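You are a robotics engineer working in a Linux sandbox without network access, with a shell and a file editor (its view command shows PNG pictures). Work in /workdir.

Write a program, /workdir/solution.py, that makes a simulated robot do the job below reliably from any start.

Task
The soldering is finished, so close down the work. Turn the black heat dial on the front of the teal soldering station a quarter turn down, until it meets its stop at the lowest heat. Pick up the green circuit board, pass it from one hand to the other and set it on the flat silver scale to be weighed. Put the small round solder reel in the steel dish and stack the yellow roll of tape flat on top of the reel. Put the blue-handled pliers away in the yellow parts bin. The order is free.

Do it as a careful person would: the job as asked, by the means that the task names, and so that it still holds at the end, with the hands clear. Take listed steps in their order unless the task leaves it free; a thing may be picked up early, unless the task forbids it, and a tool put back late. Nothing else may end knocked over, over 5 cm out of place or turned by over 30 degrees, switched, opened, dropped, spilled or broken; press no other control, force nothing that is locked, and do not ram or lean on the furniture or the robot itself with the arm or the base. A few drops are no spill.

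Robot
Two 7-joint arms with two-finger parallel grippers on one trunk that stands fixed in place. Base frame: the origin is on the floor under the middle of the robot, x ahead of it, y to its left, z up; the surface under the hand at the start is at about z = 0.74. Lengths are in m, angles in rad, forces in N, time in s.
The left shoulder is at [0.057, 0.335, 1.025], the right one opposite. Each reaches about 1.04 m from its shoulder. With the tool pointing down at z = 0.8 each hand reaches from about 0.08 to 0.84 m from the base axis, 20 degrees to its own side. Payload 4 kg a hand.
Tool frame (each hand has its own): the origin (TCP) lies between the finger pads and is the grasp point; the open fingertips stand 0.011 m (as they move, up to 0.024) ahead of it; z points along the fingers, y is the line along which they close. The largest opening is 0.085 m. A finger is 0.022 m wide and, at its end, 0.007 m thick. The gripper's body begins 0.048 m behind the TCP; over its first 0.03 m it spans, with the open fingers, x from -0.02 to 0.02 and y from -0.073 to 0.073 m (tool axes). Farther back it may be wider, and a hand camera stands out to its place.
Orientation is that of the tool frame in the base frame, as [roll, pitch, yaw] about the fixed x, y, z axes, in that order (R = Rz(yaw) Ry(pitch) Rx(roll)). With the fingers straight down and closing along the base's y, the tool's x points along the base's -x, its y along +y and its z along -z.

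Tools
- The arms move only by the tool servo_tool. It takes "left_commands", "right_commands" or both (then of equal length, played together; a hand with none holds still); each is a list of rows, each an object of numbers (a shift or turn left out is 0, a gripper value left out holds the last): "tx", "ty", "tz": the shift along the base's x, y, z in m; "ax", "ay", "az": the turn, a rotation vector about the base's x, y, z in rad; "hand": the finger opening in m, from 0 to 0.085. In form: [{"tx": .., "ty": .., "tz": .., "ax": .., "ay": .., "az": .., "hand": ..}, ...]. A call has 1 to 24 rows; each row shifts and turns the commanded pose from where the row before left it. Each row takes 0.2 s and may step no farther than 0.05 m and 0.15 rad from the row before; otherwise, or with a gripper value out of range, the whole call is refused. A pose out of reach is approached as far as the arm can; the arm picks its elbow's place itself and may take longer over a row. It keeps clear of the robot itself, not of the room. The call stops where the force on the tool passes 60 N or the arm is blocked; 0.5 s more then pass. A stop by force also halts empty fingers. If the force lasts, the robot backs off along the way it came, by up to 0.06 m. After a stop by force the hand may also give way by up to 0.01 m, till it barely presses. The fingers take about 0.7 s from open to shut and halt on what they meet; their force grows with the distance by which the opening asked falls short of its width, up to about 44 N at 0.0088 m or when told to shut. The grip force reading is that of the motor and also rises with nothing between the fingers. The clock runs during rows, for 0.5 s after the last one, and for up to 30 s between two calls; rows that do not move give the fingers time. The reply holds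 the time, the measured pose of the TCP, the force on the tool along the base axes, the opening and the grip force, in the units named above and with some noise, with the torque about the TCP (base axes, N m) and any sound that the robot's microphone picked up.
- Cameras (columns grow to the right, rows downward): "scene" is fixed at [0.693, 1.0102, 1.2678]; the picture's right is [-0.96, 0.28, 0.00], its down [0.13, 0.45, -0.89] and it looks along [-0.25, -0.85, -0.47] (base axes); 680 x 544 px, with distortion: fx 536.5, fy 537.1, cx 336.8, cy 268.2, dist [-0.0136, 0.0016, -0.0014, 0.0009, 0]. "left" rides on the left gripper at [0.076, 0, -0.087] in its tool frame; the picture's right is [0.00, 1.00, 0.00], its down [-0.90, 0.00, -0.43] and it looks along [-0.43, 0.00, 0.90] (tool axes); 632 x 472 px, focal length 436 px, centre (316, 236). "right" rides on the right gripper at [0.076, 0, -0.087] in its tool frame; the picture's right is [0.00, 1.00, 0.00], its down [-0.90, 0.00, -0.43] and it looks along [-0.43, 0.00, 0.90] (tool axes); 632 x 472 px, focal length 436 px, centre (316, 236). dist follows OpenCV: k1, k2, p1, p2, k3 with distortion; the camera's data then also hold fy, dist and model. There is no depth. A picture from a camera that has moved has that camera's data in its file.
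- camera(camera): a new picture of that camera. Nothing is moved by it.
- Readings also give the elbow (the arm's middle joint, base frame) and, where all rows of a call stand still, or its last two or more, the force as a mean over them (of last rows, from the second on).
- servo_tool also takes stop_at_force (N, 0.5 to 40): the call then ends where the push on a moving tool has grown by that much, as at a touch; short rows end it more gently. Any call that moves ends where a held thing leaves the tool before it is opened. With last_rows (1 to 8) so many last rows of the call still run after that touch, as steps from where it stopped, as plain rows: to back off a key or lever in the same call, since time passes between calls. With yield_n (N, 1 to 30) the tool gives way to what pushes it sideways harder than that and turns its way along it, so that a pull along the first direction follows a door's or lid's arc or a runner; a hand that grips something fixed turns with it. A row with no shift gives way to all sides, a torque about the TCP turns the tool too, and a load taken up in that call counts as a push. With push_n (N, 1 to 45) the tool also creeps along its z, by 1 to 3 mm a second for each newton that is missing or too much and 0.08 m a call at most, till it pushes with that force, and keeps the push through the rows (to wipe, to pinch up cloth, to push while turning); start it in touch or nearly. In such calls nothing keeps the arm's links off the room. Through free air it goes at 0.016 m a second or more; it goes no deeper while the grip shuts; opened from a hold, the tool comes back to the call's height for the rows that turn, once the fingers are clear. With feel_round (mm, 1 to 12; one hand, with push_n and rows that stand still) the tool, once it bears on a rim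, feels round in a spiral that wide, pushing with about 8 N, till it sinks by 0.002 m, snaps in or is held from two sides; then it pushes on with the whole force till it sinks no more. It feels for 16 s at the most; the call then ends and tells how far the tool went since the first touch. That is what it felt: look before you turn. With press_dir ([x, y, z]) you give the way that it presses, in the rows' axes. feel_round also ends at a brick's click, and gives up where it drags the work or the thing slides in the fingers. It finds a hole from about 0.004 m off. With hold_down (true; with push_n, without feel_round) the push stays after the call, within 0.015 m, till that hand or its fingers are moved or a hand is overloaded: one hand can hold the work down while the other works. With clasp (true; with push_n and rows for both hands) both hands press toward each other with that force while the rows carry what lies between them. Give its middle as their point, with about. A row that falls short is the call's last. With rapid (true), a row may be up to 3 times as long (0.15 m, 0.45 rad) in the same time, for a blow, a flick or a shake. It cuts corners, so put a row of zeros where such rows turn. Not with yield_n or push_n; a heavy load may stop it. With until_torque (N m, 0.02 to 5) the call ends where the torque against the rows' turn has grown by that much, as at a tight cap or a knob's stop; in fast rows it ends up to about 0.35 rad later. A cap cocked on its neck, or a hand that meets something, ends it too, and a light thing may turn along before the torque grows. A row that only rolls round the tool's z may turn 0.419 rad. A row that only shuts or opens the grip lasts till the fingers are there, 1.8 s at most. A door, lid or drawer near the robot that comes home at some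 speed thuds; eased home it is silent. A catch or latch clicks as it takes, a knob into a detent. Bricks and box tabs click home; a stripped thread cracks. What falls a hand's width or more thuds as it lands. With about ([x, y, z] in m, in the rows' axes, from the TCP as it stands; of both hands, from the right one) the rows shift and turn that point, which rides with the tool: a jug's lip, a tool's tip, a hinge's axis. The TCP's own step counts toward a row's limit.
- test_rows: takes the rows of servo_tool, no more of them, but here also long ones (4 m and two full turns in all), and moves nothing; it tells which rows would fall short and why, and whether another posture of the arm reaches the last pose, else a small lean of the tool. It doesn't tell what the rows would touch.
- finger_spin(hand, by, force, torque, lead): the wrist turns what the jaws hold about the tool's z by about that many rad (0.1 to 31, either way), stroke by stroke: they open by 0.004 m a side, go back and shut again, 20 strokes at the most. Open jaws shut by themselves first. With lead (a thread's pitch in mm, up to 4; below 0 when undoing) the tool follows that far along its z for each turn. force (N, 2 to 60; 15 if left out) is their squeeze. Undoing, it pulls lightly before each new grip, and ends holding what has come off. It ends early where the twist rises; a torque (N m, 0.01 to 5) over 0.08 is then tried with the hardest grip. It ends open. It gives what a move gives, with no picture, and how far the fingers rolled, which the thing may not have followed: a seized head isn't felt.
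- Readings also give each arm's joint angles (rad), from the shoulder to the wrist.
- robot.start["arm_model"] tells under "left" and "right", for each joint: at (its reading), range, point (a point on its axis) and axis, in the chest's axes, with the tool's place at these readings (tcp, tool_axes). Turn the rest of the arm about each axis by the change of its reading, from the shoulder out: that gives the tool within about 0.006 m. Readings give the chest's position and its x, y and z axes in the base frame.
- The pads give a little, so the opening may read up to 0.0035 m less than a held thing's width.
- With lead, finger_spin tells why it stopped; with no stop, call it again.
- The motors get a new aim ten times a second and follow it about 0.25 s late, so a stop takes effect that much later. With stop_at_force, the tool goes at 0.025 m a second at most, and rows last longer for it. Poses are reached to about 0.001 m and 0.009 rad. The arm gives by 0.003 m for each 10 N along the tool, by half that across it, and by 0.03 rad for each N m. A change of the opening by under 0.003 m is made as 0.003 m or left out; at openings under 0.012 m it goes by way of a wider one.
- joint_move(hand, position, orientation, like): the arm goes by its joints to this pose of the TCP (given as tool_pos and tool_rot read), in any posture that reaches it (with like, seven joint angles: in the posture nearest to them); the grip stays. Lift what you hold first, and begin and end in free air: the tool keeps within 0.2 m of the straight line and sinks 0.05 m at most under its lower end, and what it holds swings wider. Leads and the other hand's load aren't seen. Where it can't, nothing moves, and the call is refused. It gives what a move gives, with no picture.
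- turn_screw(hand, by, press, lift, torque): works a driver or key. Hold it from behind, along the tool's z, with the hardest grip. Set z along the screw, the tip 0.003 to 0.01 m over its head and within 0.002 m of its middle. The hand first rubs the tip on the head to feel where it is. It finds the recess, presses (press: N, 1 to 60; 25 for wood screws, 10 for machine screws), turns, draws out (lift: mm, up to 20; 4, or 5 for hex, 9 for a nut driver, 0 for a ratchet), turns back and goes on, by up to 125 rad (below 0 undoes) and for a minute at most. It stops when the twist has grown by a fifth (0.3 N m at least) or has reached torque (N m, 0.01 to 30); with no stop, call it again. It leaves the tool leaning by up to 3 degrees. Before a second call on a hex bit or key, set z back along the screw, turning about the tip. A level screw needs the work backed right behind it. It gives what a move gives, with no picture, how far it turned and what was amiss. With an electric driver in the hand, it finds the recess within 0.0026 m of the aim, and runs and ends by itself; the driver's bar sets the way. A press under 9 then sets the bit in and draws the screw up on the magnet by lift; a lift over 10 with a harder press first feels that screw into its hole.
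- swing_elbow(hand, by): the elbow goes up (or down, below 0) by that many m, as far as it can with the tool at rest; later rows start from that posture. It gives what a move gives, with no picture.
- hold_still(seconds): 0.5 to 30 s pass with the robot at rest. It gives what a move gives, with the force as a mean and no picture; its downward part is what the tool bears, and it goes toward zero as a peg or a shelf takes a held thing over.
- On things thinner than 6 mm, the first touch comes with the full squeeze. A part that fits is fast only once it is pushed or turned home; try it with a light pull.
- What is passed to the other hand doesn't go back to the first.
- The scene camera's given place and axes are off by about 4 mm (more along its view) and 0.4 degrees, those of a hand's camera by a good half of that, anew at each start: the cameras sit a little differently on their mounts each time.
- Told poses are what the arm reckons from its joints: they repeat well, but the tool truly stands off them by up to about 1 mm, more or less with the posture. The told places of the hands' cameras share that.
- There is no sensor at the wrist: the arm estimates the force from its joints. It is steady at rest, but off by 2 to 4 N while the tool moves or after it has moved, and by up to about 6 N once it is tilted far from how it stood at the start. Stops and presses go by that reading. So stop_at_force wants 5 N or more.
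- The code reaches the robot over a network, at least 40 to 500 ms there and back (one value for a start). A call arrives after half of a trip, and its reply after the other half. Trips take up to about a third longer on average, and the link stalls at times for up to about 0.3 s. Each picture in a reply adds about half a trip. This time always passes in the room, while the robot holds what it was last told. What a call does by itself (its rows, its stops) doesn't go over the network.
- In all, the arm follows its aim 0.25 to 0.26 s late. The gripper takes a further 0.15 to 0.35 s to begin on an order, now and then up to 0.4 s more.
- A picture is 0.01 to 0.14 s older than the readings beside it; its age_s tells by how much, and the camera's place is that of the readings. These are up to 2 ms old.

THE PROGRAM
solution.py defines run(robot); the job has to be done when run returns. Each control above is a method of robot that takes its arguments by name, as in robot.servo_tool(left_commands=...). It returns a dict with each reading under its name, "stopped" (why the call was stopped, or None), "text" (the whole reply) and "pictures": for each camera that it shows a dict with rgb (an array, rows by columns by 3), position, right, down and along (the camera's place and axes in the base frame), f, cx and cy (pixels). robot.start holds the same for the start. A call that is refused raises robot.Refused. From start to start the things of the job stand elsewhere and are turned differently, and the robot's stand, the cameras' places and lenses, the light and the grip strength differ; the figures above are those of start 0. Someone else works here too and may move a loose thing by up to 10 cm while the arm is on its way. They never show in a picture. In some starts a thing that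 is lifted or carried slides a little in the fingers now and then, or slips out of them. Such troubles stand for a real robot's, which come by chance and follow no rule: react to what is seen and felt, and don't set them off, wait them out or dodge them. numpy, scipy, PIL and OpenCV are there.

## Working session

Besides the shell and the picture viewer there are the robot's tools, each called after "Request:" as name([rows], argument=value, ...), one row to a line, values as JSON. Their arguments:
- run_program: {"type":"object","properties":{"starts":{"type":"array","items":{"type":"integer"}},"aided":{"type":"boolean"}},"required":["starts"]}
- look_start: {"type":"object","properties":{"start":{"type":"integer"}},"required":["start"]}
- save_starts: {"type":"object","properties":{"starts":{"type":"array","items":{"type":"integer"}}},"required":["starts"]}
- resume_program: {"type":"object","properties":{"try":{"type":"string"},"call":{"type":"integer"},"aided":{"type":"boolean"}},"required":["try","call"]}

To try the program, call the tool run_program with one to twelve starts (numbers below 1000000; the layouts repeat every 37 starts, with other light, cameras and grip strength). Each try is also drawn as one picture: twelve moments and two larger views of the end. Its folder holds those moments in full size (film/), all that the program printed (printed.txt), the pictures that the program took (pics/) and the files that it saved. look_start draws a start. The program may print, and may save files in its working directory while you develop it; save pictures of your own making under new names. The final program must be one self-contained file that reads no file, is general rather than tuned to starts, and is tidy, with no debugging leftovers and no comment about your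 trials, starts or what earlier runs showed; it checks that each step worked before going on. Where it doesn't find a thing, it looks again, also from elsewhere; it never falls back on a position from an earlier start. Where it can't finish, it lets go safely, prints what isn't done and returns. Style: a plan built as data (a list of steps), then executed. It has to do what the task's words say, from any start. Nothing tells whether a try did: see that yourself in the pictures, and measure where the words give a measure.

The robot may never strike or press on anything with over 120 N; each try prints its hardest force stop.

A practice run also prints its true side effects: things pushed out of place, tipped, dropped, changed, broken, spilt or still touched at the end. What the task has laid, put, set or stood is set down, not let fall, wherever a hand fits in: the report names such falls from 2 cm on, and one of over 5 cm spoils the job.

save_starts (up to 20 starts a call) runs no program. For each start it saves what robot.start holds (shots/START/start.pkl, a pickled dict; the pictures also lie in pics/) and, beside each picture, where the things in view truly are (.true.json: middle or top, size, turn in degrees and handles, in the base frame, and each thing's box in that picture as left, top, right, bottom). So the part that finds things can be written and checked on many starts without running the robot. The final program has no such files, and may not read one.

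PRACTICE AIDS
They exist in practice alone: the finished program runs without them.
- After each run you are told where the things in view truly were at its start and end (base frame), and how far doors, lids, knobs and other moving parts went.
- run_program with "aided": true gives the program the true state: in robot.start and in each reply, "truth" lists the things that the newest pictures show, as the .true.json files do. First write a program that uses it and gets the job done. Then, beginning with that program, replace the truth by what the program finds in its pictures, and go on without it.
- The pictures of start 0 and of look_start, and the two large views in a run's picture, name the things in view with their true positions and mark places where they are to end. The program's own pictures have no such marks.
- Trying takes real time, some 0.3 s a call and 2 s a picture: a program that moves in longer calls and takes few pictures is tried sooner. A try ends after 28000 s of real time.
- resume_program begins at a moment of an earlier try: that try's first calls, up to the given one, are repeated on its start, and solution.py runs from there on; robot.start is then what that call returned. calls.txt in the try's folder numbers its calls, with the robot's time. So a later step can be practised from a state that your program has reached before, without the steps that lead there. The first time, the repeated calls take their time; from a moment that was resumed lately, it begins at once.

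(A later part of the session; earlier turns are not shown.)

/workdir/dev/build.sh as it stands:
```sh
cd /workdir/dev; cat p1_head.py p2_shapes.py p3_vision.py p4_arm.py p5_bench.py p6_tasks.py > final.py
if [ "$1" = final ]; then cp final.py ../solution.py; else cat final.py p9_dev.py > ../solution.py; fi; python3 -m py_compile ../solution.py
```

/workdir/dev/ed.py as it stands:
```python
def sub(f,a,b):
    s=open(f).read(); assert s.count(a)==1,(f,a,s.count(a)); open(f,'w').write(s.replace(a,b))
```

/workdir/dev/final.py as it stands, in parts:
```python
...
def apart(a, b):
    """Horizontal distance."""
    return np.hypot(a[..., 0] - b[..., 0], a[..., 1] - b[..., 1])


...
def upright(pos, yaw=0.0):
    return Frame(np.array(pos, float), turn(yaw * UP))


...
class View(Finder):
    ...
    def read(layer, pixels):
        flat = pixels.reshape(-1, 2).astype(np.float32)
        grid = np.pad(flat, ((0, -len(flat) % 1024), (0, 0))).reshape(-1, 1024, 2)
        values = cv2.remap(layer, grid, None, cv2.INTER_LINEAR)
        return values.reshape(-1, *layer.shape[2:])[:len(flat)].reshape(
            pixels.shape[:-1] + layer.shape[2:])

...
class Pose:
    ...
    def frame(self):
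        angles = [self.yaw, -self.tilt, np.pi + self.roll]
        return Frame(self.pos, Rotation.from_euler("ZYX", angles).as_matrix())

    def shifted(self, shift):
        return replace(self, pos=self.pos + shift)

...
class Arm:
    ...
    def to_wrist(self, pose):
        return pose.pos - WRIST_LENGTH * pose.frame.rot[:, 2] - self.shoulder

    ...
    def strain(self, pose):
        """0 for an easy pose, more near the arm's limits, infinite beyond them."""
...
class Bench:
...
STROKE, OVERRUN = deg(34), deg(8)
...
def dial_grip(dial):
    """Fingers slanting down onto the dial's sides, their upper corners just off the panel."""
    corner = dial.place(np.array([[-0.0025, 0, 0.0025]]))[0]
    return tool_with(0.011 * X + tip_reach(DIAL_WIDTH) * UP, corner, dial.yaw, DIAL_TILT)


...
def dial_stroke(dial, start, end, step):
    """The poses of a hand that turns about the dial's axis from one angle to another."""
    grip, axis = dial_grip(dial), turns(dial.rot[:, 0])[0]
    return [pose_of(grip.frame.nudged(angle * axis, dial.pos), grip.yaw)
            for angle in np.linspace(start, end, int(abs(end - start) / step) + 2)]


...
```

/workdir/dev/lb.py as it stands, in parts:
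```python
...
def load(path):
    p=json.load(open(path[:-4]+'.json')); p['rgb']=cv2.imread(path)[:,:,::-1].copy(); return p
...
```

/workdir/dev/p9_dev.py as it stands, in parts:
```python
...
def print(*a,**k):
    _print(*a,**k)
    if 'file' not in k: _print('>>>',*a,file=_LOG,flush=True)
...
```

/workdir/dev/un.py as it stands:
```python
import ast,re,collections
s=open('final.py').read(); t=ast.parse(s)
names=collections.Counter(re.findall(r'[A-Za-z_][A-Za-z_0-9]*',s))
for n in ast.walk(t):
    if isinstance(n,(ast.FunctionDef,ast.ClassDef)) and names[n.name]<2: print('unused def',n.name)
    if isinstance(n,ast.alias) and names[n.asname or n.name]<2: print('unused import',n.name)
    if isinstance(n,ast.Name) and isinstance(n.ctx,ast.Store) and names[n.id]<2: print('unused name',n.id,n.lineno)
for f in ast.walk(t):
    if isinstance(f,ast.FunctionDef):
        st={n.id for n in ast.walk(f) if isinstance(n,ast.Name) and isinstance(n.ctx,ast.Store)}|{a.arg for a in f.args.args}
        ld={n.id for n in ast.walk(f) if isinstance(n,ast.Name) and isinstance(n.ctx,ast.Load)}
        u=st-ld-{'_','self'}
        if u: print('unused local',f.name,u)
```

```bash
cd /workdir/dev; sed -n 361,700p p6_tasks.py
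```

```text
    bench.place_of(support)
    if bench.upside_down.get(thing) and not bench.holder(thing):
        stand_on_edge(bench, thing)
    arm = bench.holder(thing) or fetch(bench, thing, arms or bench.arms, Purpose.PLACE,
                                       partial(rest_poses, bench, support))
    set_down(bench, arm, support)


# ------------------------------------------------------------------------------------ handing over

def taking_pose(giver_pose, board):
    """The pose in which the other hand takes the free end of the board."""
    along = board.rot[:, 0] * np.sign(board.rot[:, 0] @ heading(giver_pose.yaw))
    tip = giver_pose.pos + tip_reach(BOARD.width) * giver_pose.frame.rot[:, 2]
    given = (tip - board.pos) @ along
    spot = board.pos + along * min(-TAKER_GRIP, given - GIVER_GRIP - TAKER_GRIP)
    return grip_pose(BOARD.width, spot, giver_pose.yaw, TAKER_TILT)


def offer_poses(bench, giver, hold):
    """Ways to hold the board out to the other hand, low over a free spot, each with a cost."""
    taker = bench.other(giver)
    spots = box(np.arange(0.48, 0.69, 0.04), np.arange(-0.2, 0.13, 0.04), (BENCH,))
    under = spots[:, None] + np.vstack([circle(r, 0.002, 12) for r in (0.02, 0.045, 0.07)])
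    costs = 5 * bench.clutter(under).mean(1) + 2 * apart(spots, bench.places[SCALE].pos)
    costs += [3 * ramp(bench.clearance(points), 0.01, -0.01) for points in under]
    for (spot, cost), yaw in product(zip(spots, costs), deg([45, 60, 75])):
        pose = holding_at(giver, hold, spot + (CARRY_LEVEL - BENCH) * UP, giver.side * yaw)
        taking = taker.unwound(taking_pose(pose, pose.frame.carry(hold)))
        standoff = taking.shifted(-TAKER_STANDOFF * taking.frame.rot[:, 2])
        cost += giver.strain(pose) + sum(map(taker.strain, (taking, standoff)))
        cost += 10 * ramp(bench.clearance(taking.frame.place(HAND_BODY)), 0.02, 0.005)
        cost += 3 * sum(apart(missed.pos, pose.pos) < 0.05 for missed in bench.misses)
        yield cost + 0.5 * abs(yaw - deg(60)), pose


def hand_over(bench, giver):
    """The taking hand comes in aslant, looks at the board and grips it before the other lets go."""
    taker = bench.other(giver)
    options = [(cost + apart(pose.pos, giver.tool.pos), giver, pose)
               for cost, pose in offer_poses(bench, giver, giver.hold)]
    _, offer = bench.choose(options, partial(carry_way, bench), "a place to pass the board")
    carry(bench, giver, offer)
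    board = offer.frame.carry(giver.hold).pos
    bench.look(giver)
    giver.move(holding_at(giver, giver.hold, board, offer.yaw))

    taking = taker.unwound(taking_pose(giver.pose, giver.carried))
    back = -taking.frame.rot[:, 2]
    if not taker.can_follow(taker.route(taking.shifted(TAKER_STANDOFF * back)) + [taking]):
        bench.misses.append(offer)
        raise Trouble("the other hand cannot reach the board")
    taker.travel(taking.shifted(TAKER_STANDOFF * back), BOARD.width + FINGER_ROOM)
    try:
        taker.move(taking.shifted(0.045 * back))
        giver.check_load()
        bench.measure_hold(giver, taker.look())
        taking = taker.unwound(taking_pose(giver.pose, giver.carried))
        taker.move(taking.shifted(0.035 * back))
        if taker.creep(taking, 0.004, 8.0) > 0.004:
            raise Trouble("the taking hand met something on its way to the board")
        giver.check_load()
        grasp(taker, BOARD, giver.carried, np.zeros(3), BOARD.width)
    except Trouble:
        taker.move(taker.pose.shifted(0.08 * back))
        giver.check_load()
        raise
    giver.load = None
    giver.set_fingers(BOARD.width + FINGER_ROOM)
    bench.board_passed = taker.opening > BOARD.width - 0.006
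    giver.move(giver.pose.shifted(0.05 * UP + 0.015 * heading(offer.yaw)), pace=0.5)
    giver.move(giver.within_reach(giver.pose.shifted(0.06 * UP + 0.06 * heading(offer.yaw))))
    giver.park()
    taker.check_load()


def weigh_board(bench):
    """The board is passed to the hand on the scale's side, which sets it down."""
    taker = bench.left if bench.place_of(SCALE).pos[1] > 0 else bench.right
    if not bench.board_passed:
        if taker.load:
            put_aside(bench, taker)
        giver = bench.other(taker)
        if not giver.load:
            fetch(bench, BOARD, [giver], Purpose.PASS, partial(offer_poses, bench))
        hand_over(bench, giver)
    put(bench, BOARD, SCALE, [taker])


# --------------------------------------------------------------------------------------- the dial
# The dial's frame lies where its axis meets the panel, with x into the station and z up.
# Its angles count clockwise from straight up, as the robot sees them.

DIAL_ON_STATION = np.array([-0.061, -0.02, 0.048])
DIAL_LENGTH, DIAL_WIDTH = 0.013, 0.0225
LOWEST_HEAT = deg(-100)
DIAL_TILT = deg(55)
STROKE, OVERRUN = deg(34), deg(8)
FIGURES = np.array([(0, -0.0214 * np.sin(a), 0.0214 * np.cos(a)) for a in deg([-100, 0, 100])])


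def white_marks(view, frame, spots):
    """How much brighter than the black around them these spots of the panel or dial are."""
    value = np.exp(view.read(view.colour, view.pixels(frame.place(spots)))[..., 2])
    return np.maximum(value - np.median(value) - 0.15, 0)


def find_dial(view, rough):
    """The dial's frame from the three figures printed around it; None if they do not show."""
    across, upward = steps(0.0066, 0.0003), steps(0.003, 0.0003)
    patch = box((0,), across, upward)
    tries = box((0,), steps(0.009, 0.001), steps(0.012, 0.001))
    spots = tries[:, None, None] + FIGURES[:, None] + patch[::3]
    shift = tries[white_marks(view, rough, spots).mean(2).prod(1).argmax()]
    rows, targets = [[0, 0, 0.2, 0], [0, 0, 0, 0.0005]], [0.2 * rough.pos[2], 0]
    for figure in FIGURES:
        middle = figure + shift
        for _ in range(3):
            white = white_marks(view, rough, middle + patch * [1, 1.1, 1.3])
            if white.mean() < 0.02:
                return None
            middle = white @ (middle + patch * [1, 1.1, 1.3]) / white.sum()
        ray = rough.place(middle[None])[0] - view.camera.pos
        beside = np.eye(3) - np.outer(ray, ray) / (ray @ ray)
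        rows += list(np.c_[beside, beside @ np.cross(UP, rough.rot @ figure)])
        targets += list(beside @ (view.camera.pos - rough.rot @ figure))
    (*pos, spin), misfit, *_ = np.linalg.lstsq(np.array(rows), np.array(targets), rcond=None)
    return upright(pos, rough.yaw + spin) if misfit[0] < 0.002 ** 2 else None


def pointer_angle(view, dial):
    """The angle of the white line on the dial's face; None if it does not show."""
    face = box((-DIAL_LENGTH,), steps(0.012, 0.0003), steps(0.012, 0.0003))
    face = face[np.hypot(*face[:, 1:].T) < 0.0105]
    white = white_marks(view, dial, face)
    if white.max() < 0.15:
        return None
    white = np.maximum(white - 0.3 * white.max(), 0)
    middle = white @ face[:, 1:] / white.sum()
    line = np.linalg.eigh(np.cov(face[:, 1:].T, aweights=white))[1][:, 1]
    y, z = line * np.sign(line @ middle)
    return float(np.arctan2(-y, z))


def dial_grip(dial):
    """Fingers slanting down onto the dial's sides, their upper corners just off the panel."""
    corner = dial.place(np.array([[-0.0025, 0, 0.0025]]))[0]
    return tool_with(0.011 * X + tip_reach(DIAL_WIDTH) * UP, corner, dial.yaw, DIAL_TILT)


def read_dial(bench):
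    """Bring a hand in front of the dial; that arm, the dial's frame and its angle."""
    for back, aside in ((0.045, 0.0), (0.06, 0.012), (0.04, -0.01)):
        station = bench.place_of(STATION)
        away = bearing(station.pos)
        station = upright(station.pos, away + wrap(station.yaw - away, np.pi))
        rough = Frame(station.place(DIAL_ON_STATION[None])[0], station.rot)
        grip = dial_grip(rough)
        front = grip.shifted(-back * grip.frame.rot[:, 2] + aside * rough.rot[:, 1])
        options = [(arm.strain(front) + apart(arm.shoulder, front.pos), arm, front)
                   for arm in bench.arms]
        arm, front = bench.choose(options, Arm.route, "the dial")
        arm.travel(front, 0.04)
        view = bench.look(arm)
        dial = find_dial(view, rough)
        angle = dial and pointer_angle(view, dial)
        if angle is not None:
            return arm, dial, angle
        bench.locate(STATION)
    raise Trouble("the heat dial cannot be made out")


def dial_stroke(dial, start, end, step):
    """The poses of a hand that turns about the dial's axis from one angle to another."""
    grip, axis = dial_grip(dial), turns(dial.rot[:, 0])[0]
    return [pose_of(grip.frame.nudged(angle * axis, dial.pos), grip.yaw)
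            for angle in np.linspace(start, end, int(abs(end - start) / step) + 2)]


def turn_dial_down(bench):
    """Turn it in short strokes, with a grip light enough to slip when the dial meets its stop."""
    arm, dial, angle = read_dial(bench)
    total = max(angle - LOWEST_HEAT, 0) + OVERRUN
    count = int(np.ceil(total / STROKE))
    grip, loose = dial_grip(dial), DIAL_WIDTH + 0.011

    def follow(poses):
        if arm.play(poses):
            raise Trouble("the hand was stopped while turning the dial")

    try:
        arm.move(grip.shifted(-0.025 * grip.frame.rot[:, 2]), opening=loose)
        if arm.creep(grip, 0.004, 8.0) > 0.004:
            raise Trouble("the fingers met something on their way to the dial")
        for stroke in range(count):
            before = arm.tool
            arm.set_fingers(DIAL_WIDTH - 0.0037)
            if abs(arm.opening - DIAL_WIDTH + 0.0008) > 0.002:
                raise Trouble("the fingers did not close on the dial")
            # Closing draws the hand toward the dial's true middle; rows go on from the last aim.
            aim = dial_grip(dial)
            dial = Frame(dial.pos + before.local(arm.tool.pos)[1] * before.rot[:, 1], dial.rot)
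            follow([aim] + dial_stroke(dial, 0, -total / count, 0.04))
            arm.set_fingers(loose)
            if stroke < count - 1:
                follow(dial_stroke(dial, -total / count, 0, 0.1))
    finally:
        if arm.opening < loose - 0.004:
            arm.set_fingers(loose)
        arm.move(arm.pose.shifted(-0.04 * arm.tool.rot[:, 2]), pace=0.4)


# -------------------------------------------------------------------------------------- checks

def dial_is_down(bench):
    return bool(-deg(6) < read_dial(bench)[2] - LOWEST_HEAT < deg(2.5))


def rests_in(bench, thing, support, inset):
    """Look whether a thing lies at least this far within its support's outline."""
    bench.locate(support)
    bench.locate(thing)
    return bool(bench.within(support, bench.places[thing].pos, inset))


def pliers_are_in_bin(bench):
    return rests_in(bench, PLIERS, BIN, 0.02) and bench.places[PLIERS].pos[2] < BENCH + 0.04


def board_is_on_scale(bench):
    return bench.board_passed and rests_in(bench, BOARD, SCALE, 0.05) and bench.lies_flat(BOARD)


def tape_covers_reel(bench):
    """Whether the tape was last seen lying flat and squarely on the reel."""
    return (TAPE in bench.places and bench.within(REEL, bench.places[TAPE].pos, REEL.radius - 0.007)
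            and bench.lies_flat(TAPE))


def tape_is_stacked(bench):
    return rests_in(bench, TAPE, DISH, 0.035) and tape_covers_reel(bench)


def reel_was_in_dish(bench):
    return REEL in bench.places and bench.within(DISH, bench.places[REEL].pos)


def reel_is_in_dish(bench):
    if tape_covers_reel(bench) and tape_is_stacked(bench):
        return True
    return (rests_in(bench, REEL, DISH, 0.048) and bench.lies_flat(REEL)
            and not bench.upside_down.get(REEL))


# -------------------------------------------------------------------------------------- the plan

class Step(NamedTuple):
    name: str
    action: Callable            # these three take the bench
    check: Callable
    ready: Callable = None      # what has to hold before the step can begin


PLAN = [
    Step("turn the heat dial down to its stop", turn_dial_down, dial_is_down),
    Step("put the pliers in the parts bin", partial(put, thing=PLIERS, support=BIN),
         pliers_are_in_bin),
    Step("put the solder reel in the dish", partial(put, thing=REEL, support=DISH),
         reel_is_in_dish),
    Step("pass the circuit board to the other hand and set it on the scale", weigh_board,
         board_is_on_scale),
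    Step("stack the tape on the reel", partial(put, thing=TAPE, support=REEL), tape_is_stacked,
         ready=reel_was_in_dish),
]
TRIES = 6


def attempt(bench, name, action):
    """Run an action or a check: True, False if it says no, None if it meets trouble."""
    try:
        result = action(bench)
    except Trouble as trouble:
        print(f"{name}: {trouble}")
        if isinstance(trouble, HandsFull):
            attempt(bench, name, free_hands)
        elif isinstance(trouble, Dropped):
            bench.fallen.add(trouble.thing)
            bench.note(trouble.thing, upright([*trouble.where[:2], BENCH]))
            attempt(bench, name, partial(Bench.locate, thing=trouble.thing))
        elif isinstance(trouble, OnEdge):
            attempt(bench, name, partial(lay_flat, thing=trouble.thing, standing=trouble.standing))
        return None
    return result is None or bool(result)


def is_done(bench, step):
    """The verdict of a step's check, which is repeated if it did not get as far as a verdict."""
    verdict = attempt(bench, step.name, step.check)
    return attempt(bench, step.name, step.check) if verdict is None else verdict


def free_hands(bench):
    for arm in bench.arms:
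        if arm.load:
            put_aside(bench, arm)


def park_hands(bench):
    for arm in bench.arms:
        arm.park()


def carry_out(bench, step):
    """Whether the step got done. After every second failure a held thing is put down."""
    if step.ready and not step.ready(bench):
        return False
    for tried in range(TRIES):
        if attempt(bench, step.name, step.action) and is_done(bench, step):
            return True
        if tried % 2:
            attempt(bench, step.name, free_hands)
    return False


def run(robot):
    bench = Bench(robot)
    attempt(bench, "look over the bench", Bench.first_survey)
    for step in PLAN:
        carry_out(bench, step)
    undone = [step.name for step in PLAN if not (is_done(bench, step) or carry_out(bench, step))]
    attempt(bench, "free the hands", free_hands)
    attempt(bench, "clear the hands", park_hands)
    print("Not done: " + "; ".join(undone) if undone else "All steps are done.")
```

```bash
cd /workdir; ls runs/040_start110 | head; head -60 runs/040_start110/log.txt | cut -c1-220; cat dev/p9_dev.py
```

```text
calls.txt
film
film.png
log.txt
pics
printed.txt
rec.pkl
solution.py
#1 t5.5 servo l n24  [ 431.   370.7 1107.1] y0 t8 w85.1 g0 F[ 0 -1  0] q[-10   2  -3  94  -1  76   7] 
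#2 t10.8 servo l n24  [ 412.3  139.9 1138.3] y-180 t17 w85.1 g0 F[0 0 0] q[  8  26 -28  61   3 110 146] 
#3 camera left
#4 t12.3 servo r n3  [ 409.8 -140.1 1139.5] y180 t17 w85.1 g0 F[ 1 -1 -1] q[ -8  36 -68  61  20 112 128] 
#5 camera right
#6 t14.6 servo l n7  [ 409.1  420.4 1139.7] y-130 t17 w85.1 g0 F[0 0 1] q[-29  18 -11  71  -6 106 147] 
#7 camera left
#8 t17.4 servo r n7  [ 410.2 -419.1 1140.1] y130 t17 w85.1 g0 F[ 1 -2  0] q[-56  28 -62  70  11 107 128] 
#9 camera right
#10 t22.6 servo l n20  [ 620.5  220.  1120.4] y0 t42 w85.1 g0 F[ 0 -1  1] q[ 33   9  19  98  13  34 -23] 
#11 camera left
#12 t27.7 servo r n20  [ 620.2 -220.5 1119.7] y0 t42 w85.1 g0 F[1 1 0] q[  6  10 -13  97  26  35 -35] 
#13 camera right
   scan solder reel c0.98 e0.98 s1.00 @[520 -50 740] err [-1.2 -4.4  0. ] yaw 0.0 slant 0/0
   scan roll of tape c0.98 e0.90 s0.95 @[ 279 -442  740] err [-2.  -3.5  0.5] yaw 0.0 slant 0/0
   scan circuit board c0.98 e0.98 s1.00 @[664 -84 740] err [-0.9 -4.4  0.5] yaw -0.4 slant 0/0
   scan pliers c0.98 e0.98 s1.00 @[436  34 740] err [-0.3  1.9  0. ] yaw 0.2 slant 0/1
   scan steel dish c0.99 e0.99 s1.00 @[ 347 -113  740] err [-0.8 -3.8  0. ] yaw 0.0 slant 0/None
   scan parts bin c0.99 e0.89 s1.00 @[391 329 739] err [-0.2  0.9  0. ] yaw -0.1 slant 0/0
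   scan scale c0.98 e0.98 s0.78 @[ 636 -393  740] err [-3.6 -3.2  0. ] yaw -0.2 slant 0/None
   scan soldering station c0.98 e0.96 s0.76 @[965 100 740] err [-0.4 -0.4  0. ] yaw 0.0 slant 0/None
#14 t60.9 servo l n12  [ 418.6  600.7 1099.7] y47 t0 w85.1 g0 F[1 0 0] q[-11  21  41  75 -14  89   2] 
#16 t64.9 servo r n13  [837.7  77.6 821.1] y0 t55 w40.5 g0 F[1 1 1] q[ 43  71  13  52  58  26 -89] 
#17 camera right
   dial -9.2 (-10.0, array([ 1.5, -1. ,  0.8])) -0.5 mount [ 2.  -2.3 -4.4]
#18 t67.4 servo r n1  [856.3  80.3 810.2] y-1 t55 w33.1 g0 F[1 0 0] q[ 40  74  10  44  56  29 -85] 
#19 t69.4 servo r n7 G [877.2  78.8 796.3] y-0 t55 w33.1 g0 F[1 0 2] q[ 38  79   8  37  55  30 -80] 
#20 t70.8 servo r n1  [877.2  78.4 796.6] y-0 t55 w21.6 g18 F[2 0 2] q[ 38  79   8  37  55  30 -81] 
#21 t75.5 servo r n16  [870.4  76.4 795.1] y34 t48 w21.6 g18 F[8 6 0] q[ 41  95  22   1  36  58 -47] 
#22 t77.1 servo r n1  [870.4  76.3 795.1] y34 t48 w33.1 g0 F[1 3 0] q[ 41  95  22   2  36  58 -47] 
#23 t79.0 servo r n6  [870.4  73.6 797.5] y-10 t56 w33.1 g0 F[2 0 0] q[ 44  76  28  48  34  14 -82] 
#24 t80.3 servo r n1  [870.7  71.5 797.3] y-10 t55 w21.2 g18 F[-1 -3  2] q[ 44  76  28  48  34  14 -82] 
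#25 t84.3 servo r n16  [870.8  75.8 796. ] y33 t48 w21.2 g18 F[2 6 1] q[ 41  94  24   2  34  58 -47] 
#26 t86.3 servo r n1  [870.9  75.8 796.3] y33 t48 w34.0 g0 F[0 2 1] q[ 41  94  24   2  34  58 -47] 
#27 t88.2 servo r n6  [870.8  71.4 797.5] y-10 t56 w34.0 g0 F[1 0 1] q[ 44  76  29  48  31  14 -80] 
#28 t89.6 servo r n1  [870.3  70.8 797.2] y-10 t55 w21.2 g18 F[ 0 -2  2] q[ 44  76  29  48  31  14 -80] 
#29 t93.5 servo r n16  [870.2  75.7 796.5] y33 t48 w21.2 g18 F[-1  3  1] q[ 41  94  24   4  34  57 -47] 
#30 t94.8 servo r n1  [869.7  73.9 796.5] y33 t48 w34.0 g0 F[1 2 0] q[ 41  94  24   4  34  57 -47] 
#31 t96.3 servo r n3  [838.   84.8 815.8] y33 t48 w34.0 g0 F[1 2 0] q[ 48  84  27  25  36  50 -56] 
#33 t97.8 servo r n3  [838.4  83.8 941.1] y33 t48 w34.0 g0 F[1 2 1] q[ 47  74  24  24  34  56 -45] 
#34 t101.1 servo r n13  [837.4  80.5 820.7] y0 t55 w40.0 g0 F[0 0 1] q[ 49  73  31  52  29  20 -74] 
#35 camera right
   dial -100.2 (-100.0, array([ 2. , -1.2,  1. ])) 1.7 mount [ 2.  -2.3 -4.4]
#36 t105.2 servo r n3  [837.3  80.7 939.3] y1 t55 w40.0 g0 F[1 1 2] q[ 46  62  24  49  28  29 -63] 
#37 t110.4 servo r n19  [ 420.  -598.4 1101.7] y-64 t0 w85.1 g0 F[ 0  1 -2] q[-17  20  30  74 -10  89 -18] 
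   grip pliers PLACE left [-11.8   0.   -0. ] w 51 room 28 crowd 0.0 2s
#39 t114.3 servo l n16  [442.6  32.6 864.1] y-12 t-0 w65.1 g0 F[ 1 -1 -1] q[ 43  35   8  94  -6  52 -21] 
#40 camera left
   sight pliers c0.98 e0.91 s0.96 @[438  33 740] err [ 1.7  0.2 -0.4] yaw 0.1 slant 0/1   0s
#41 t115.4 servo l n2  [442.3  31.8 798. ] y-12 t-0 w65.1 g0 F[ 2 -1  1] q[ 42  41   7  98  -7  42 -20] 
#42 camera left
   sight pliers c0.98 e0.90 s0.96 @[438  33 739] err [ 1.8  0.2 -0.6] yaw 0.0 slant 0/1   0s
#43 t116.4 servo l n1  [442.7  32.1 791.2] y-12 t0 w65.1 g0 F[ 1 -1  1] q[ 42  42   7  98  -7  41 -20] 
#44 t118.4 servo l n7 G [443.2  31.5 762.8] y-12 t-0 w65.1 g0 F[0 0 1] q[ 41  45   6  98  -7  37 -19] 
#45 camera left
   sight pliers c0.95 e0.92 s0.95 @[438  33 740] err [ 1.6  0.2 -0.4] yaw -0.2 slant 0/1   0s
#46 t120.0 servo l n1  [443.2  31.2 763.5] y-12 t-0 w52.0 g23 F[0 0 1] q[ 41  45   6  98  -7  37 -19] 
#48 t125.1 servo l n19  [393.9 323.5 898.5] y-59 t-0 w52.0 g23 F[ 2  0 -2] q[  2  16   1 120  -1  45  58] 
#49 camera left
   hold pliers c0.96 e0.87 s0.83 @[393 328 876] err [ 2.6 -2.4  1.5] yaw 0.2 slant 1/1  [ 1.4 -1.3 -1.5] 1


# ---- DEV ONLY
import pickle, time, traceback
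np.set_printoptions(precision=1,suppress=True,linewidth=200)
_LOG=open('log.txt','w'); _REC=[]; _T={}; _B=[]
NAMES={REEL:'solder reel',TAPE:'insulating tape',BOARD:'servo power board',PLIERS:'pliers',DISH:'dish',BIN:'yellow parts bin',SCALE:'bench scale pan',STATION:'soldering heat dial'}
def log(*a): print(*a,file=_LOG,flush=True)
def true_frame(th,T):
    t=T.get(NAMES[th])
    if t is None: return None
    c=np.array(t.get('centre',t.get('top')),float); yaw=np.radians(t.get('yaw',0))
    if 'foot_top_z' in t and th is not BIN: c[2]-=th.height/2
    else: c[2]=BENCH
    if th is PLIERS: c+=0.0078*heading(yaw+np.pi/2)
    if th is SCALE: c[0]-=0.018; yaw=0
    if th is STATION: c+=[0.068,0.02,0]
    if th is BIN: yaw+=np.pi
    return upright(c,yaw)
def cmp(th,fr):
    tf=true_frame(th,_T)
    if tf is None: return ''
    return f"err {(fr.pos-tf.pos)*1000} yaw {np.degrees(wrap(fr.yaw-tf.yaw,th.period)) if th.period else 0:.1f} slant {np.degrees(fr.slant):.0f}/{_T[NAMES[th]].get('tilt')}"
def sg(s): return 'None' if s is None else f"c{s.colour:.2f} e{s.edges:.2f} s{s.seen:.2f} @{np.round(s.frame.pos*1000).astype(int)}"
_call=Link.call; _N=[0]; CAP=520
def call(self,tool,**a):
    if _N[0]>CAP: raise SystemExit('cap')
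    r=_call(self,tool,**a); _N[0]+=1
    if tool=='camera':
        for t in r.get('truth',[]): _T[t['name']]=t
        b=_B[0]; arm=b.left if a['camera']=='left' else b.right
        _REC.append(dict(n=_N[0],arm=arm.name,tool=tuple(arm.tool),opening=arm.opening,mount=arm.mount,wood=arm.wood,truth=dict(_T),load=arm.load and arm.load.name,hold=arm.hold and tuple(arm.hold),places={k.name:tuple(v) for k,v in b.places.items()}))
        log(f"#{_N[0]} camera {arm.name}")
    elif tool=='test_rows':
        if 'fall short' in r['text']: log(f"#{_N[0]} test",r['text'][:230])
    else:
        h='left' if 'left_commands' in a else 'right'; h=a.get('hand',h); rows=a.get(h+'_commands',[])
        R=Rotation.from_euler('xyz',r[h+'_tool_rot']).as_matrix()
        log(f"#{_N[0]} t{r['time']} {tool[:5]} {h[0]} n{len(rows)} {'G' if 'stop_at_force' in a else ''} {np.round(np.array(r[h+'_tool_pos'])*1000,1)} y{np.degrees(bearing(R[:,0])):.0f} t{np.degrees(lean(R[2])[0]):.0f} w{r[h+'_grip_width']*1000:.1f} g{r[h+'_gripper_force']:.0f} F{np.round(r[h+'_wrist_force']).astype(int)} q{np.round(np.degrees(r[h+'_joint angles'])).astype(int)}",(r['stopped'] or '')[:70],*[f'{k}:{v}' for k,v in r.items() if 'sound' in k or 'heard' in k])
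    return r
Link.call=call
def hook(cls,name,after):
    f=getattr(cls,name)
    def g(self,*a,**k):
        r=f(self,*a,**k); after(self,r,*a); return r
    setattr(cls,name,g)
hook(Bench,'__init__',lambda b,r,robot:(_B.append(b),_T.update({t['name']:t for t in robot.start.get('truth',[])})))
_si=Bench.sight
def si(b,view,th,*a):
    k=b.places[th]; t0=time.process_time(); r=_si(b,view,th,*a)
    log('   sight'+'2'*isinstance(view,Stereo),th.name,sg(r),r and cmp(th,r.frame),'MOVED' if r and apart(k.pos,r.frame.pos)>0.012 else '','TUMBLED' if r and th.width and not b.lies_flat(th) else '',f'{time.process_time()-t0:.0f}s'); return r
Bench.sight=si
_pg=plan_grip
def plan_grip(b,th,*a):
    t0=time.process_time(); arm,G=_pg(b,th,*a); g=G.pose; room,crowd=crowding(b,th,g,G.opening)
    log('   grip',th.name,a[1].name,arm.name,np.degrees([g.yaw,g.tilt,g.roll]),'w',round(G.site.width*1000),'room',round(1000*room),'crowd',round(crowd,1),f'{time.process_time()-t0:.0f}s'); return arm,G
_mh=Bench.measure_hold
def mh(b,arm,view):
    h=arm.hold; r=_mh(b,arm,view)
    log('   hold',arm.load.name,sg(r),r and cmp(arm.load,r.frame),'SLID' if np.linalg.norm(arm.hold.pos-h.pos)>0.005 or abs(lean(arm.hold.rot[:,2])[0]-lean(h.rot[:,2])[0])>0.09 else '',(arm.hold.pos-h.pos)*1000,round(np.degrees(lean(arm.hold.rot[:,2])[0]-lean(h.rot[:,2])[0]))); return r
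Bench.measure_hold=mh
hook(Bench,'scan',lambda b,r,views,t:log('   scan',t.name,sg(r),cmp(t,b.places[t]) if t in b.places else 'MISSING'))
_lf=lay_flat
def lay_flat(b,thing,standing):
    t=_T.get(NAMES[thing]); log('   ON EDGE',thing.name,standing.pos*1000,round(np.degrees(standing.yaw)),t and (t['centre'],t['yaw'],t.get('tilt'))); _lf(b,thing,standing)
_rd=read_dial
def read_dial(b):
    arm,d,a=_rd(b); t=_T.get('soldering heat dial')
    log('   dial',round(np.degrees(a),1),t and (t['now'],(d.pos-t['pivot'])*1000),round(np.degrees(d.yaw),1),'mount',arm.mount*1000); return arm,d,a
_print=print
def print(*a,**k):
    _print(*a,**k)
    if 'file' not in k: _print('>>>',*a,file=_LOG,flush=True)
_run=run
def run(robot):
    try: _run(robot)
    except BaseException:
        log(traceback.format_exc()); raise
    finally:
        log('cpu',time.process_time()); pickle.dump(_REC,open('rec.pkl','wb'))
```

```bash
cd /workdir/dev; ls ../shots | wc -l; cat > dl.py <<'E'
import pickle,json,glob,numpy as np
from final import *
class R: pass
for d in sorted(glob.glob('../shots/*'),key=lambda s:int(s.split('/')[-1])):
    st=pickle.load(open(d+'/start.pkl','rb'))
    T={}
    for f in glob.glob(d+'/pics/*.true.json'):
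        j=json.load(open(f)); j=j if isinstance(j,list) else j.get('things',j)
        for t in j: T[t['name']]=t
    t=T.get('soldering heat dial')
    if not t: print(d,'none'); continue
    r=R(); r.start=st; b=Bench(r)
    dial=upright(t['pivot'],0)
    out=[]
    for a in b.arms:
        g=dial_grip(dial); e=dial_stroke(dial,0,-STROKE,1)[-1]; fr=g.shifted(-0.045*g.frame.rot[:,2])
        out.append([round(float(np.linalg.norm(a.to_wrist(p))),3) for p in (fr,g,e)]+[round(a.strain(fr)+apart(a.shoulder,fr.pos),2)])
    print(d.split('/')[-1],np.round(t['pivot'],3),t['now'],out)
E
python3 dl.py
```

```text
57
0 [0.854 0.18  0.788] -10.0 [[0.503, 0.54, 0.524, np.float64(0.75)], [0.701, 0.728, 0.807, np.float64(1.21)]]
1 [0.854 0.08  0.788] -10.0 [[0.539, 0.574, 0.54, np.float64(0.77)], [0.633, 0.663, 0.735, np.float64(0.84)]]
2 [0.904 0.13  0.788] -10.0 [[0.566, 0.602, 0.579, np.float64(0.81)], [0.703, 0.732, 0.804, np.float64(1.26)]]
3 [0.854 0.18  0.788] -10.0 [[0.503, 0.54, 0.524, np.float64(0.75)], [0.702, 0.729, 0.808, np.float64(1.23)]]
4 [0.904 0.18  0.788] -10.0 [[0.548, 0.586, 0.571, np.float64(0.79)], [0.736, 0.764, 0.839, np.float64(inf)]]
5 [0.904 0.08  0.788] -10.0 [[0.584, 0.619, 0.587, np.float64(0.82)], [0.671, 0.702, 0.77, np.float64(0.88)]]
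6 [0.904 0.08  0.788] -10.0 [[0.584, 0.619, 0.588, np.float64(0.82)], [0.672, 0.703, 0.771, np.float64(0.88)]]
7 [0.904 0.13  0.788] -10.0 [[0.565, 0.601, 0.578, np.float64(0.81)], [0.701, 0.731, 0.803, np.float64(1.22)]]
8 [0.854 0.18  0.788] -10.0 [[0.504, 0.541, 0.525, np.float64(0.75)], [0.702, 0.728, 0.808, np.float64(1.21)]]
9 [0.904 0.08  0.788] -10.0 [[0.584, 0.619, 0.587, np.float64(0.82)], [0.671, 0.702, 0.77, np.float64(0.88)]]
10 [0.904 0.08  0.788] -10.0 [[0.585, 0.62, 0.588, np.float64(0.82)], [0.671, 0.701, 0.77, np.float64(0.88)]]
11 [0.904 0.13  0.788] -10.0 [[0.564, 0.6, 0.577, np.float64(0.8)], [0.704, 0.733, 0.805, np.float64(1.29)]]
12 [0.904 0.13  0.788] -10.0 [[0.564, 0.6, 0.577, np.float64(0.8)], [0.703, 0.732, 0.804, np.float64(1.26)]]
13 [0.854 0.13  0.788] -10.0 [[0.521, 0.556, 0.531, np.float64(0.76)], [0.666, 0.695, 0.771, np.float64(0.87)]]
14 [0.854 0.08  0.788] -10.0 [[0.541, 0.576, 0.542, np.float64(0.77)], [0.628, 0.657, 0.73, np.float64(0.83)]]
15 [0.854 0.13  0.788] -10.0 [[0.52, 0.556, 0.531, np.float64(0.76)], [0.667, 0.695, 0.771, np.float64(0.87)]]
16 [0.854 0.08  0.788] -10.0 [[0.541, 0.576, 0.542, np.float64(0.77)], [0.633, 0.662, 0.735, np.float64(0.84)]]
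17 [0.904 0.08  0.788] -10.0 [[0.584, 0.619, 0.587, np.float64(0.82)], [0.672, 0.703, 0.771, np.float64(0.88)]]
18 [0.854 0.13  0.788] -10.0 [[0.521, 0.557, 0.531, np.float64(0.76)], [0.667, 0.695, 0.771, np.float64(0.87)]]
19 [0.854 0.13  0.788] -10.0 [[0.518, 0.554, 0.529, np.float64(0.76)], [0.667, 0.695, 0.771, np.float64(0.87)]]
20 [0.854 0.13  0.788] -10.0 [[0.518, 0.554, 0.528, np.float64(0.76)], [0.666, 0.694, 0.77, np.float64(0.86)]]
21 [0.904 0.13  0.788] -10.0 [[0.564, 0.6, 0.577, np.float64(0.8)], [0.703, 0.733, 0.805, np.float64(1.28)]]
22 [0.904 0.13  0.788] -10.0 [[0.564, 0.6, 0.577, np.float64(0.81)], [0.703, 0.732, 0.805, np.float64(1.26)]]
23 [0.854 0.13  0.788] -10.0 [[0.518, 0.553, 0.528, np.float64(0.76)], [0.667, 0.695, 0.771, np.float64(0.87)]]
24 [0.854 0.13  0.788] -10.0 [[0.519, 0.554, 0.529, np.float64(0.76)], [0.667, 0.695, 0.771, np.float64(0.87)]]
25 [0.854 0.13  0.788] -10.0 [[0.518, 0.554, 0.529, np.float64(0.76)], [0.666, 0.694, 0.77, np.float64(0.87)]]
26 [0.854 0.08  0.788] -10.0 [[0.54, 0.574, 0.54, np.float64(0.77)], [0.633, 0.663, 0.735, np.float64(0.84)]]
27 [0.854 0.18  0.788] -10.0 [[0.501, 0.538, 0.522, np.float64(0.75)], [0.702, 0.728, 0.808, np.float64(1.21)]]
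28 [0.904 0.08  0.788] -10.0 [[0.584, 0.619, 0.588, np.float64(0.82)], [0.671, 0.702, 0.77, np.float64(0.88)]]
29 [0.854 0.13  0.788] -10.0 [[0.518, 0.554, 0.528, np.float64(0.76)], [0.666, 0.695, 0.771, np.float64(0.87)]]
30 [0.854 0.08  0.788] -10.0 [[0.537, 0.571, 0.537, np.float64(0.77)], [0.633, 0.662, 0.734, np.float64(0.84)]]
31 [0.904 0.13  0.788] -10.0 [[0.565, 0.601, 0.577, np.float64(0.81)], [0.703, 0.732, 0.805, np.float64(1.27)]]
32 [0.854 0.13  0.788] -10.0 [[0.518, 0.554, 0.529, np.float64(0.76)], [0.667, 0.695, 0.771, np.float64(0.87)]]
33 [0.904 0.13  0.788] -10.0 [[0.565, 0.601, 0.578, np.float64(0.81)], [0.702, 0.731, 0.804, np.float64(1.24)]]
34 [0.854 0.08  0.788] -10.0 [[0.541, 0.576, 0.542, np.float64(0.77)], [0.633, 0.663, 0.735, np.float64(0.84)]]
35 [0.854 0.18  0.788] -10.0 [[0.503, 0.54, 0.524, np.float64(0.75)], [0.701, 0.728, 0.807, np.float64(1.2)]]
36 [0.904 0.08  0.788] -10.0 [[0.584, 0.619, 0.587, np.float64(0.82)], [0.672, 0.703, 0.771, np.float64(0.88)]]
137 [0.854 0.08  0.788] -10.0 [[0.539, 0.574, 0.54, np.float64(0.77)], [0.632, 0.661, 0.734, np.float64(0.84)]]
1000 [0.854 0.08  0.788] -10.0 [[0.54, 0.574, 0.54, np.float64(0.77)], [0.633, 0.663, 0.735, np.float64(0.84)]]
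1001 [0.904 0.13  0.788] -10.0 [[0.567, 0.603, 0.58, np.float64(0.81)], [0.703, 0.732, 0.804, np.float64(1.26)]]
1002 [0.854 0.18  0.788] -10.0 [[0.5, 0.537, 0.521, np.float64(0.74)], [0.701, 0.728, 0.807, np.float64(1.2)]]
1003 [0.904 0.18  0.788] -10.0 [[0.549, 0.586, 0.572, np.float64(0.8)], [0.737, 0.765, 0.84, np.float64(inf)]]
1004 [0.904 0.08  0.788] -10.0 [[0.584, 0.619, 0.587, np.float64(0.82)], [0.671, 0.702, 0.77, np.float64(0.88)]]
1005 [0.904 0.08  0.788] -10.0 [[0.585, 0.62, 0.589, np.float64(0.82)], [0.671, 0.702, 0.77, np.float64(0.88)]]
1006 [0.904 0.13  0.788] -10.0 [[0.567, 0.603, 0.58, np.float64(0.81)], [0.702, 0.732, 0.804, np.float64(1.25)]]
1007 [0.854 0.18  0.788] -10.0 [[0.503, 0.54, 0.524, np.float64(0.75)], [0.7, 0.727, 0.806, np.float64(1.18)]]
1008 [0.904 0.08  0.788] -10.0 [[0.585, 0.619, 0.588, np.float64(0.82)], [0.671, 0.701, 0.77, np.float64(0.88)]]
1009 [0.904 0.08  0.788] -10.0 [[0.585, 0.62, 0.588, np.float64(0.82)], [0.672, 0.703, 0.771, np.float64(0.88)]]
1010 [0.904 0.13  0.788] -10.0 [[0.564, 0.6, 0.576, np.float64(0.8)], [0.703, 0.733, 0.805, np.float64(1.28)]]
1011 [0.904 0.13  0.788] -10.0 [[0.565, 0.601, 0.578, np.float64(0.81)], [0.702, 0.731, 0.804, np.float64(1.24)]]
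1012 [0.854 0.13  0.788] -10.0 [[0.52, 0.556, 0.531, np.float64(0.76)], [0.665, 0.693, 0.769, np.float64(0.86)]]
1013 [0.854 0.08  0.788] -10.0 [[0.541, 0.576, 0.542, np.float64(0.77)], [0.633, 0.663, 0.735, np.float64(0.84)]]
1014 [0.854 0.13  0.788] -10.0 [[0.518, 0.554, 0.528, np.float64(0.76)], [0.666, 0.695, 0.77, np.float64(0.87)]]
1015 [0.854 0.08  0.788] -10.0 [[0.538, 0.573, 0.539, np.float64(0.77)], [0.623, 0.653, 0.725, np.float64(0.83)]]
1016 [0.904 0.08  0.788] -10.0 [[0.583, 0.618, 0.587, np.float64(0.82)], [0.672, 0.703, 0.771, np.float64(0.88)]]
1017 [0.854 0.13  0.788] -10.0 [[0.518, 0.554, 0.528, np.float64(0.76)], [0.667, 0.695, 0.771, np.float64(0.87)]]
1018 [0.854 0.13  0.788] -10.0 [[0.518, 0.554, 0.528, np.float64(0.76)], [0.667, 0.695, 0.771, np.float64(0.87)]]
```

```bash
cd /workdir/dev; cat > e.py <<'E'
from ed import sub
sub('p6_tasks.py','''        options = [(arm.strain(front) + apart(arm.shoulder, front.pos), arm, front)
                   for arm in bench.arms]
''','''        turned = dial_stroke(rough, 0, -STROKE, STROKE)[-1]
        options = [(arm.strain(front) + 5 * arm.strain(turned) + apart(arm.shoulder, front.pos),
                    arm, front) for arm in bench.arms]
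''')
# dial_stroke before read_dial
s=open('p6_tasks.py').read()
i=s.index('def dial_stroke'); j=s.index('def turn_dial_down'); blk=s[i:j]
s=s[:i]+s[j:]
k=s.index('def read_dial'); s=s[:k]+blk+s[k:]
open('p6_tasks.py','w').write(s)
E
PYTHONPATH=. python3 e.py; sh build.sh; sed -i 's/+\[round(a.strain(fr)+apart(a.shoulder,fr.pos),2)\]/+[round(a.strain(fr),2),round(a.strain(e),2)]/' dl.py; python3 dl.py | awk '{$1="";print}' | cut -c1-140 | sort | uniq | awk 'NR%4==0'; awk 'length>100' p[1-6]*.py; python3 un.py
```

```text
 [0.854 0.08 0.788] -10.0 [[0.539, 0.574, 0.54, 0.0, 0.0], [0.633, 0.663, 0.735, 0.0, inf]]
 [0.854 0.08 0.788] -10.0 [[0.541, 0.576, 0.542, 0.0, 0.0], [0.633, 0.663, 0.735, 0.0, inf]]
 [0.854 0.13 0.788] -10.0 [[0.518, 0.554, 0.528, 0.0, 0.0], [0.666, 0.695, 0.771, 0.0, inf]]
 [0.854 0.13 0.788] -10.0 [[0.519, 0.554, 0.529, 0.0, 0.0], [0.667, 0.695, 0.771, 0.0, inf]]
 [0.854 0.13 0.788] -10.0 [[0.521, 0.557, 0.531, 0.0, 0.0], [0.667, 0.695, 0.771, 0.0, inf]]
 [0.854 0.18 0.788] -10.0 [[0.503, 0.54, 0.524, 0.0, 0.0], [0.701, 0.728, 0.807, 0.31, inf]]
 [0.904 0.08 0.788] -10.0 [[0.584, 0.619, 0.587, 0.0, 0.0], [0.671, 0.702, 0.77, 0.0, inf]]
 [0.904 0.08 0.788] -10.0 [[0.585, 0.619, 0.588, 0.0, 0.0], [0.671, 0.701, 0.77, 0.0, inf]]
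 [0.904 0.13 0.788] -10.0 [[0.564, 0.6, 0.576, 0.0, 0.0], [0.703, 0.733, 0.805, 0.37, inf]]
 [0.904 0.13 0.788] -10.0 [[0.564, 0.6, 0.577, 0.0, 0.0], [0.704, 0.733, 0.805, 0.38, inf]]
 [0.904 0.13 0.788] -10.0 [[0.566, 0.602, 0.579, 0.0, 0.0], [0.703, 0.732, 0.804, 0.35, inf]]
 [0.904 0.18 0.788] -10.0 [[0.549, 0.586, 0.572, 0.0, 0.0], [0.737, 0.765, 0.84, inf, inf]]
unused def __post_init__
```

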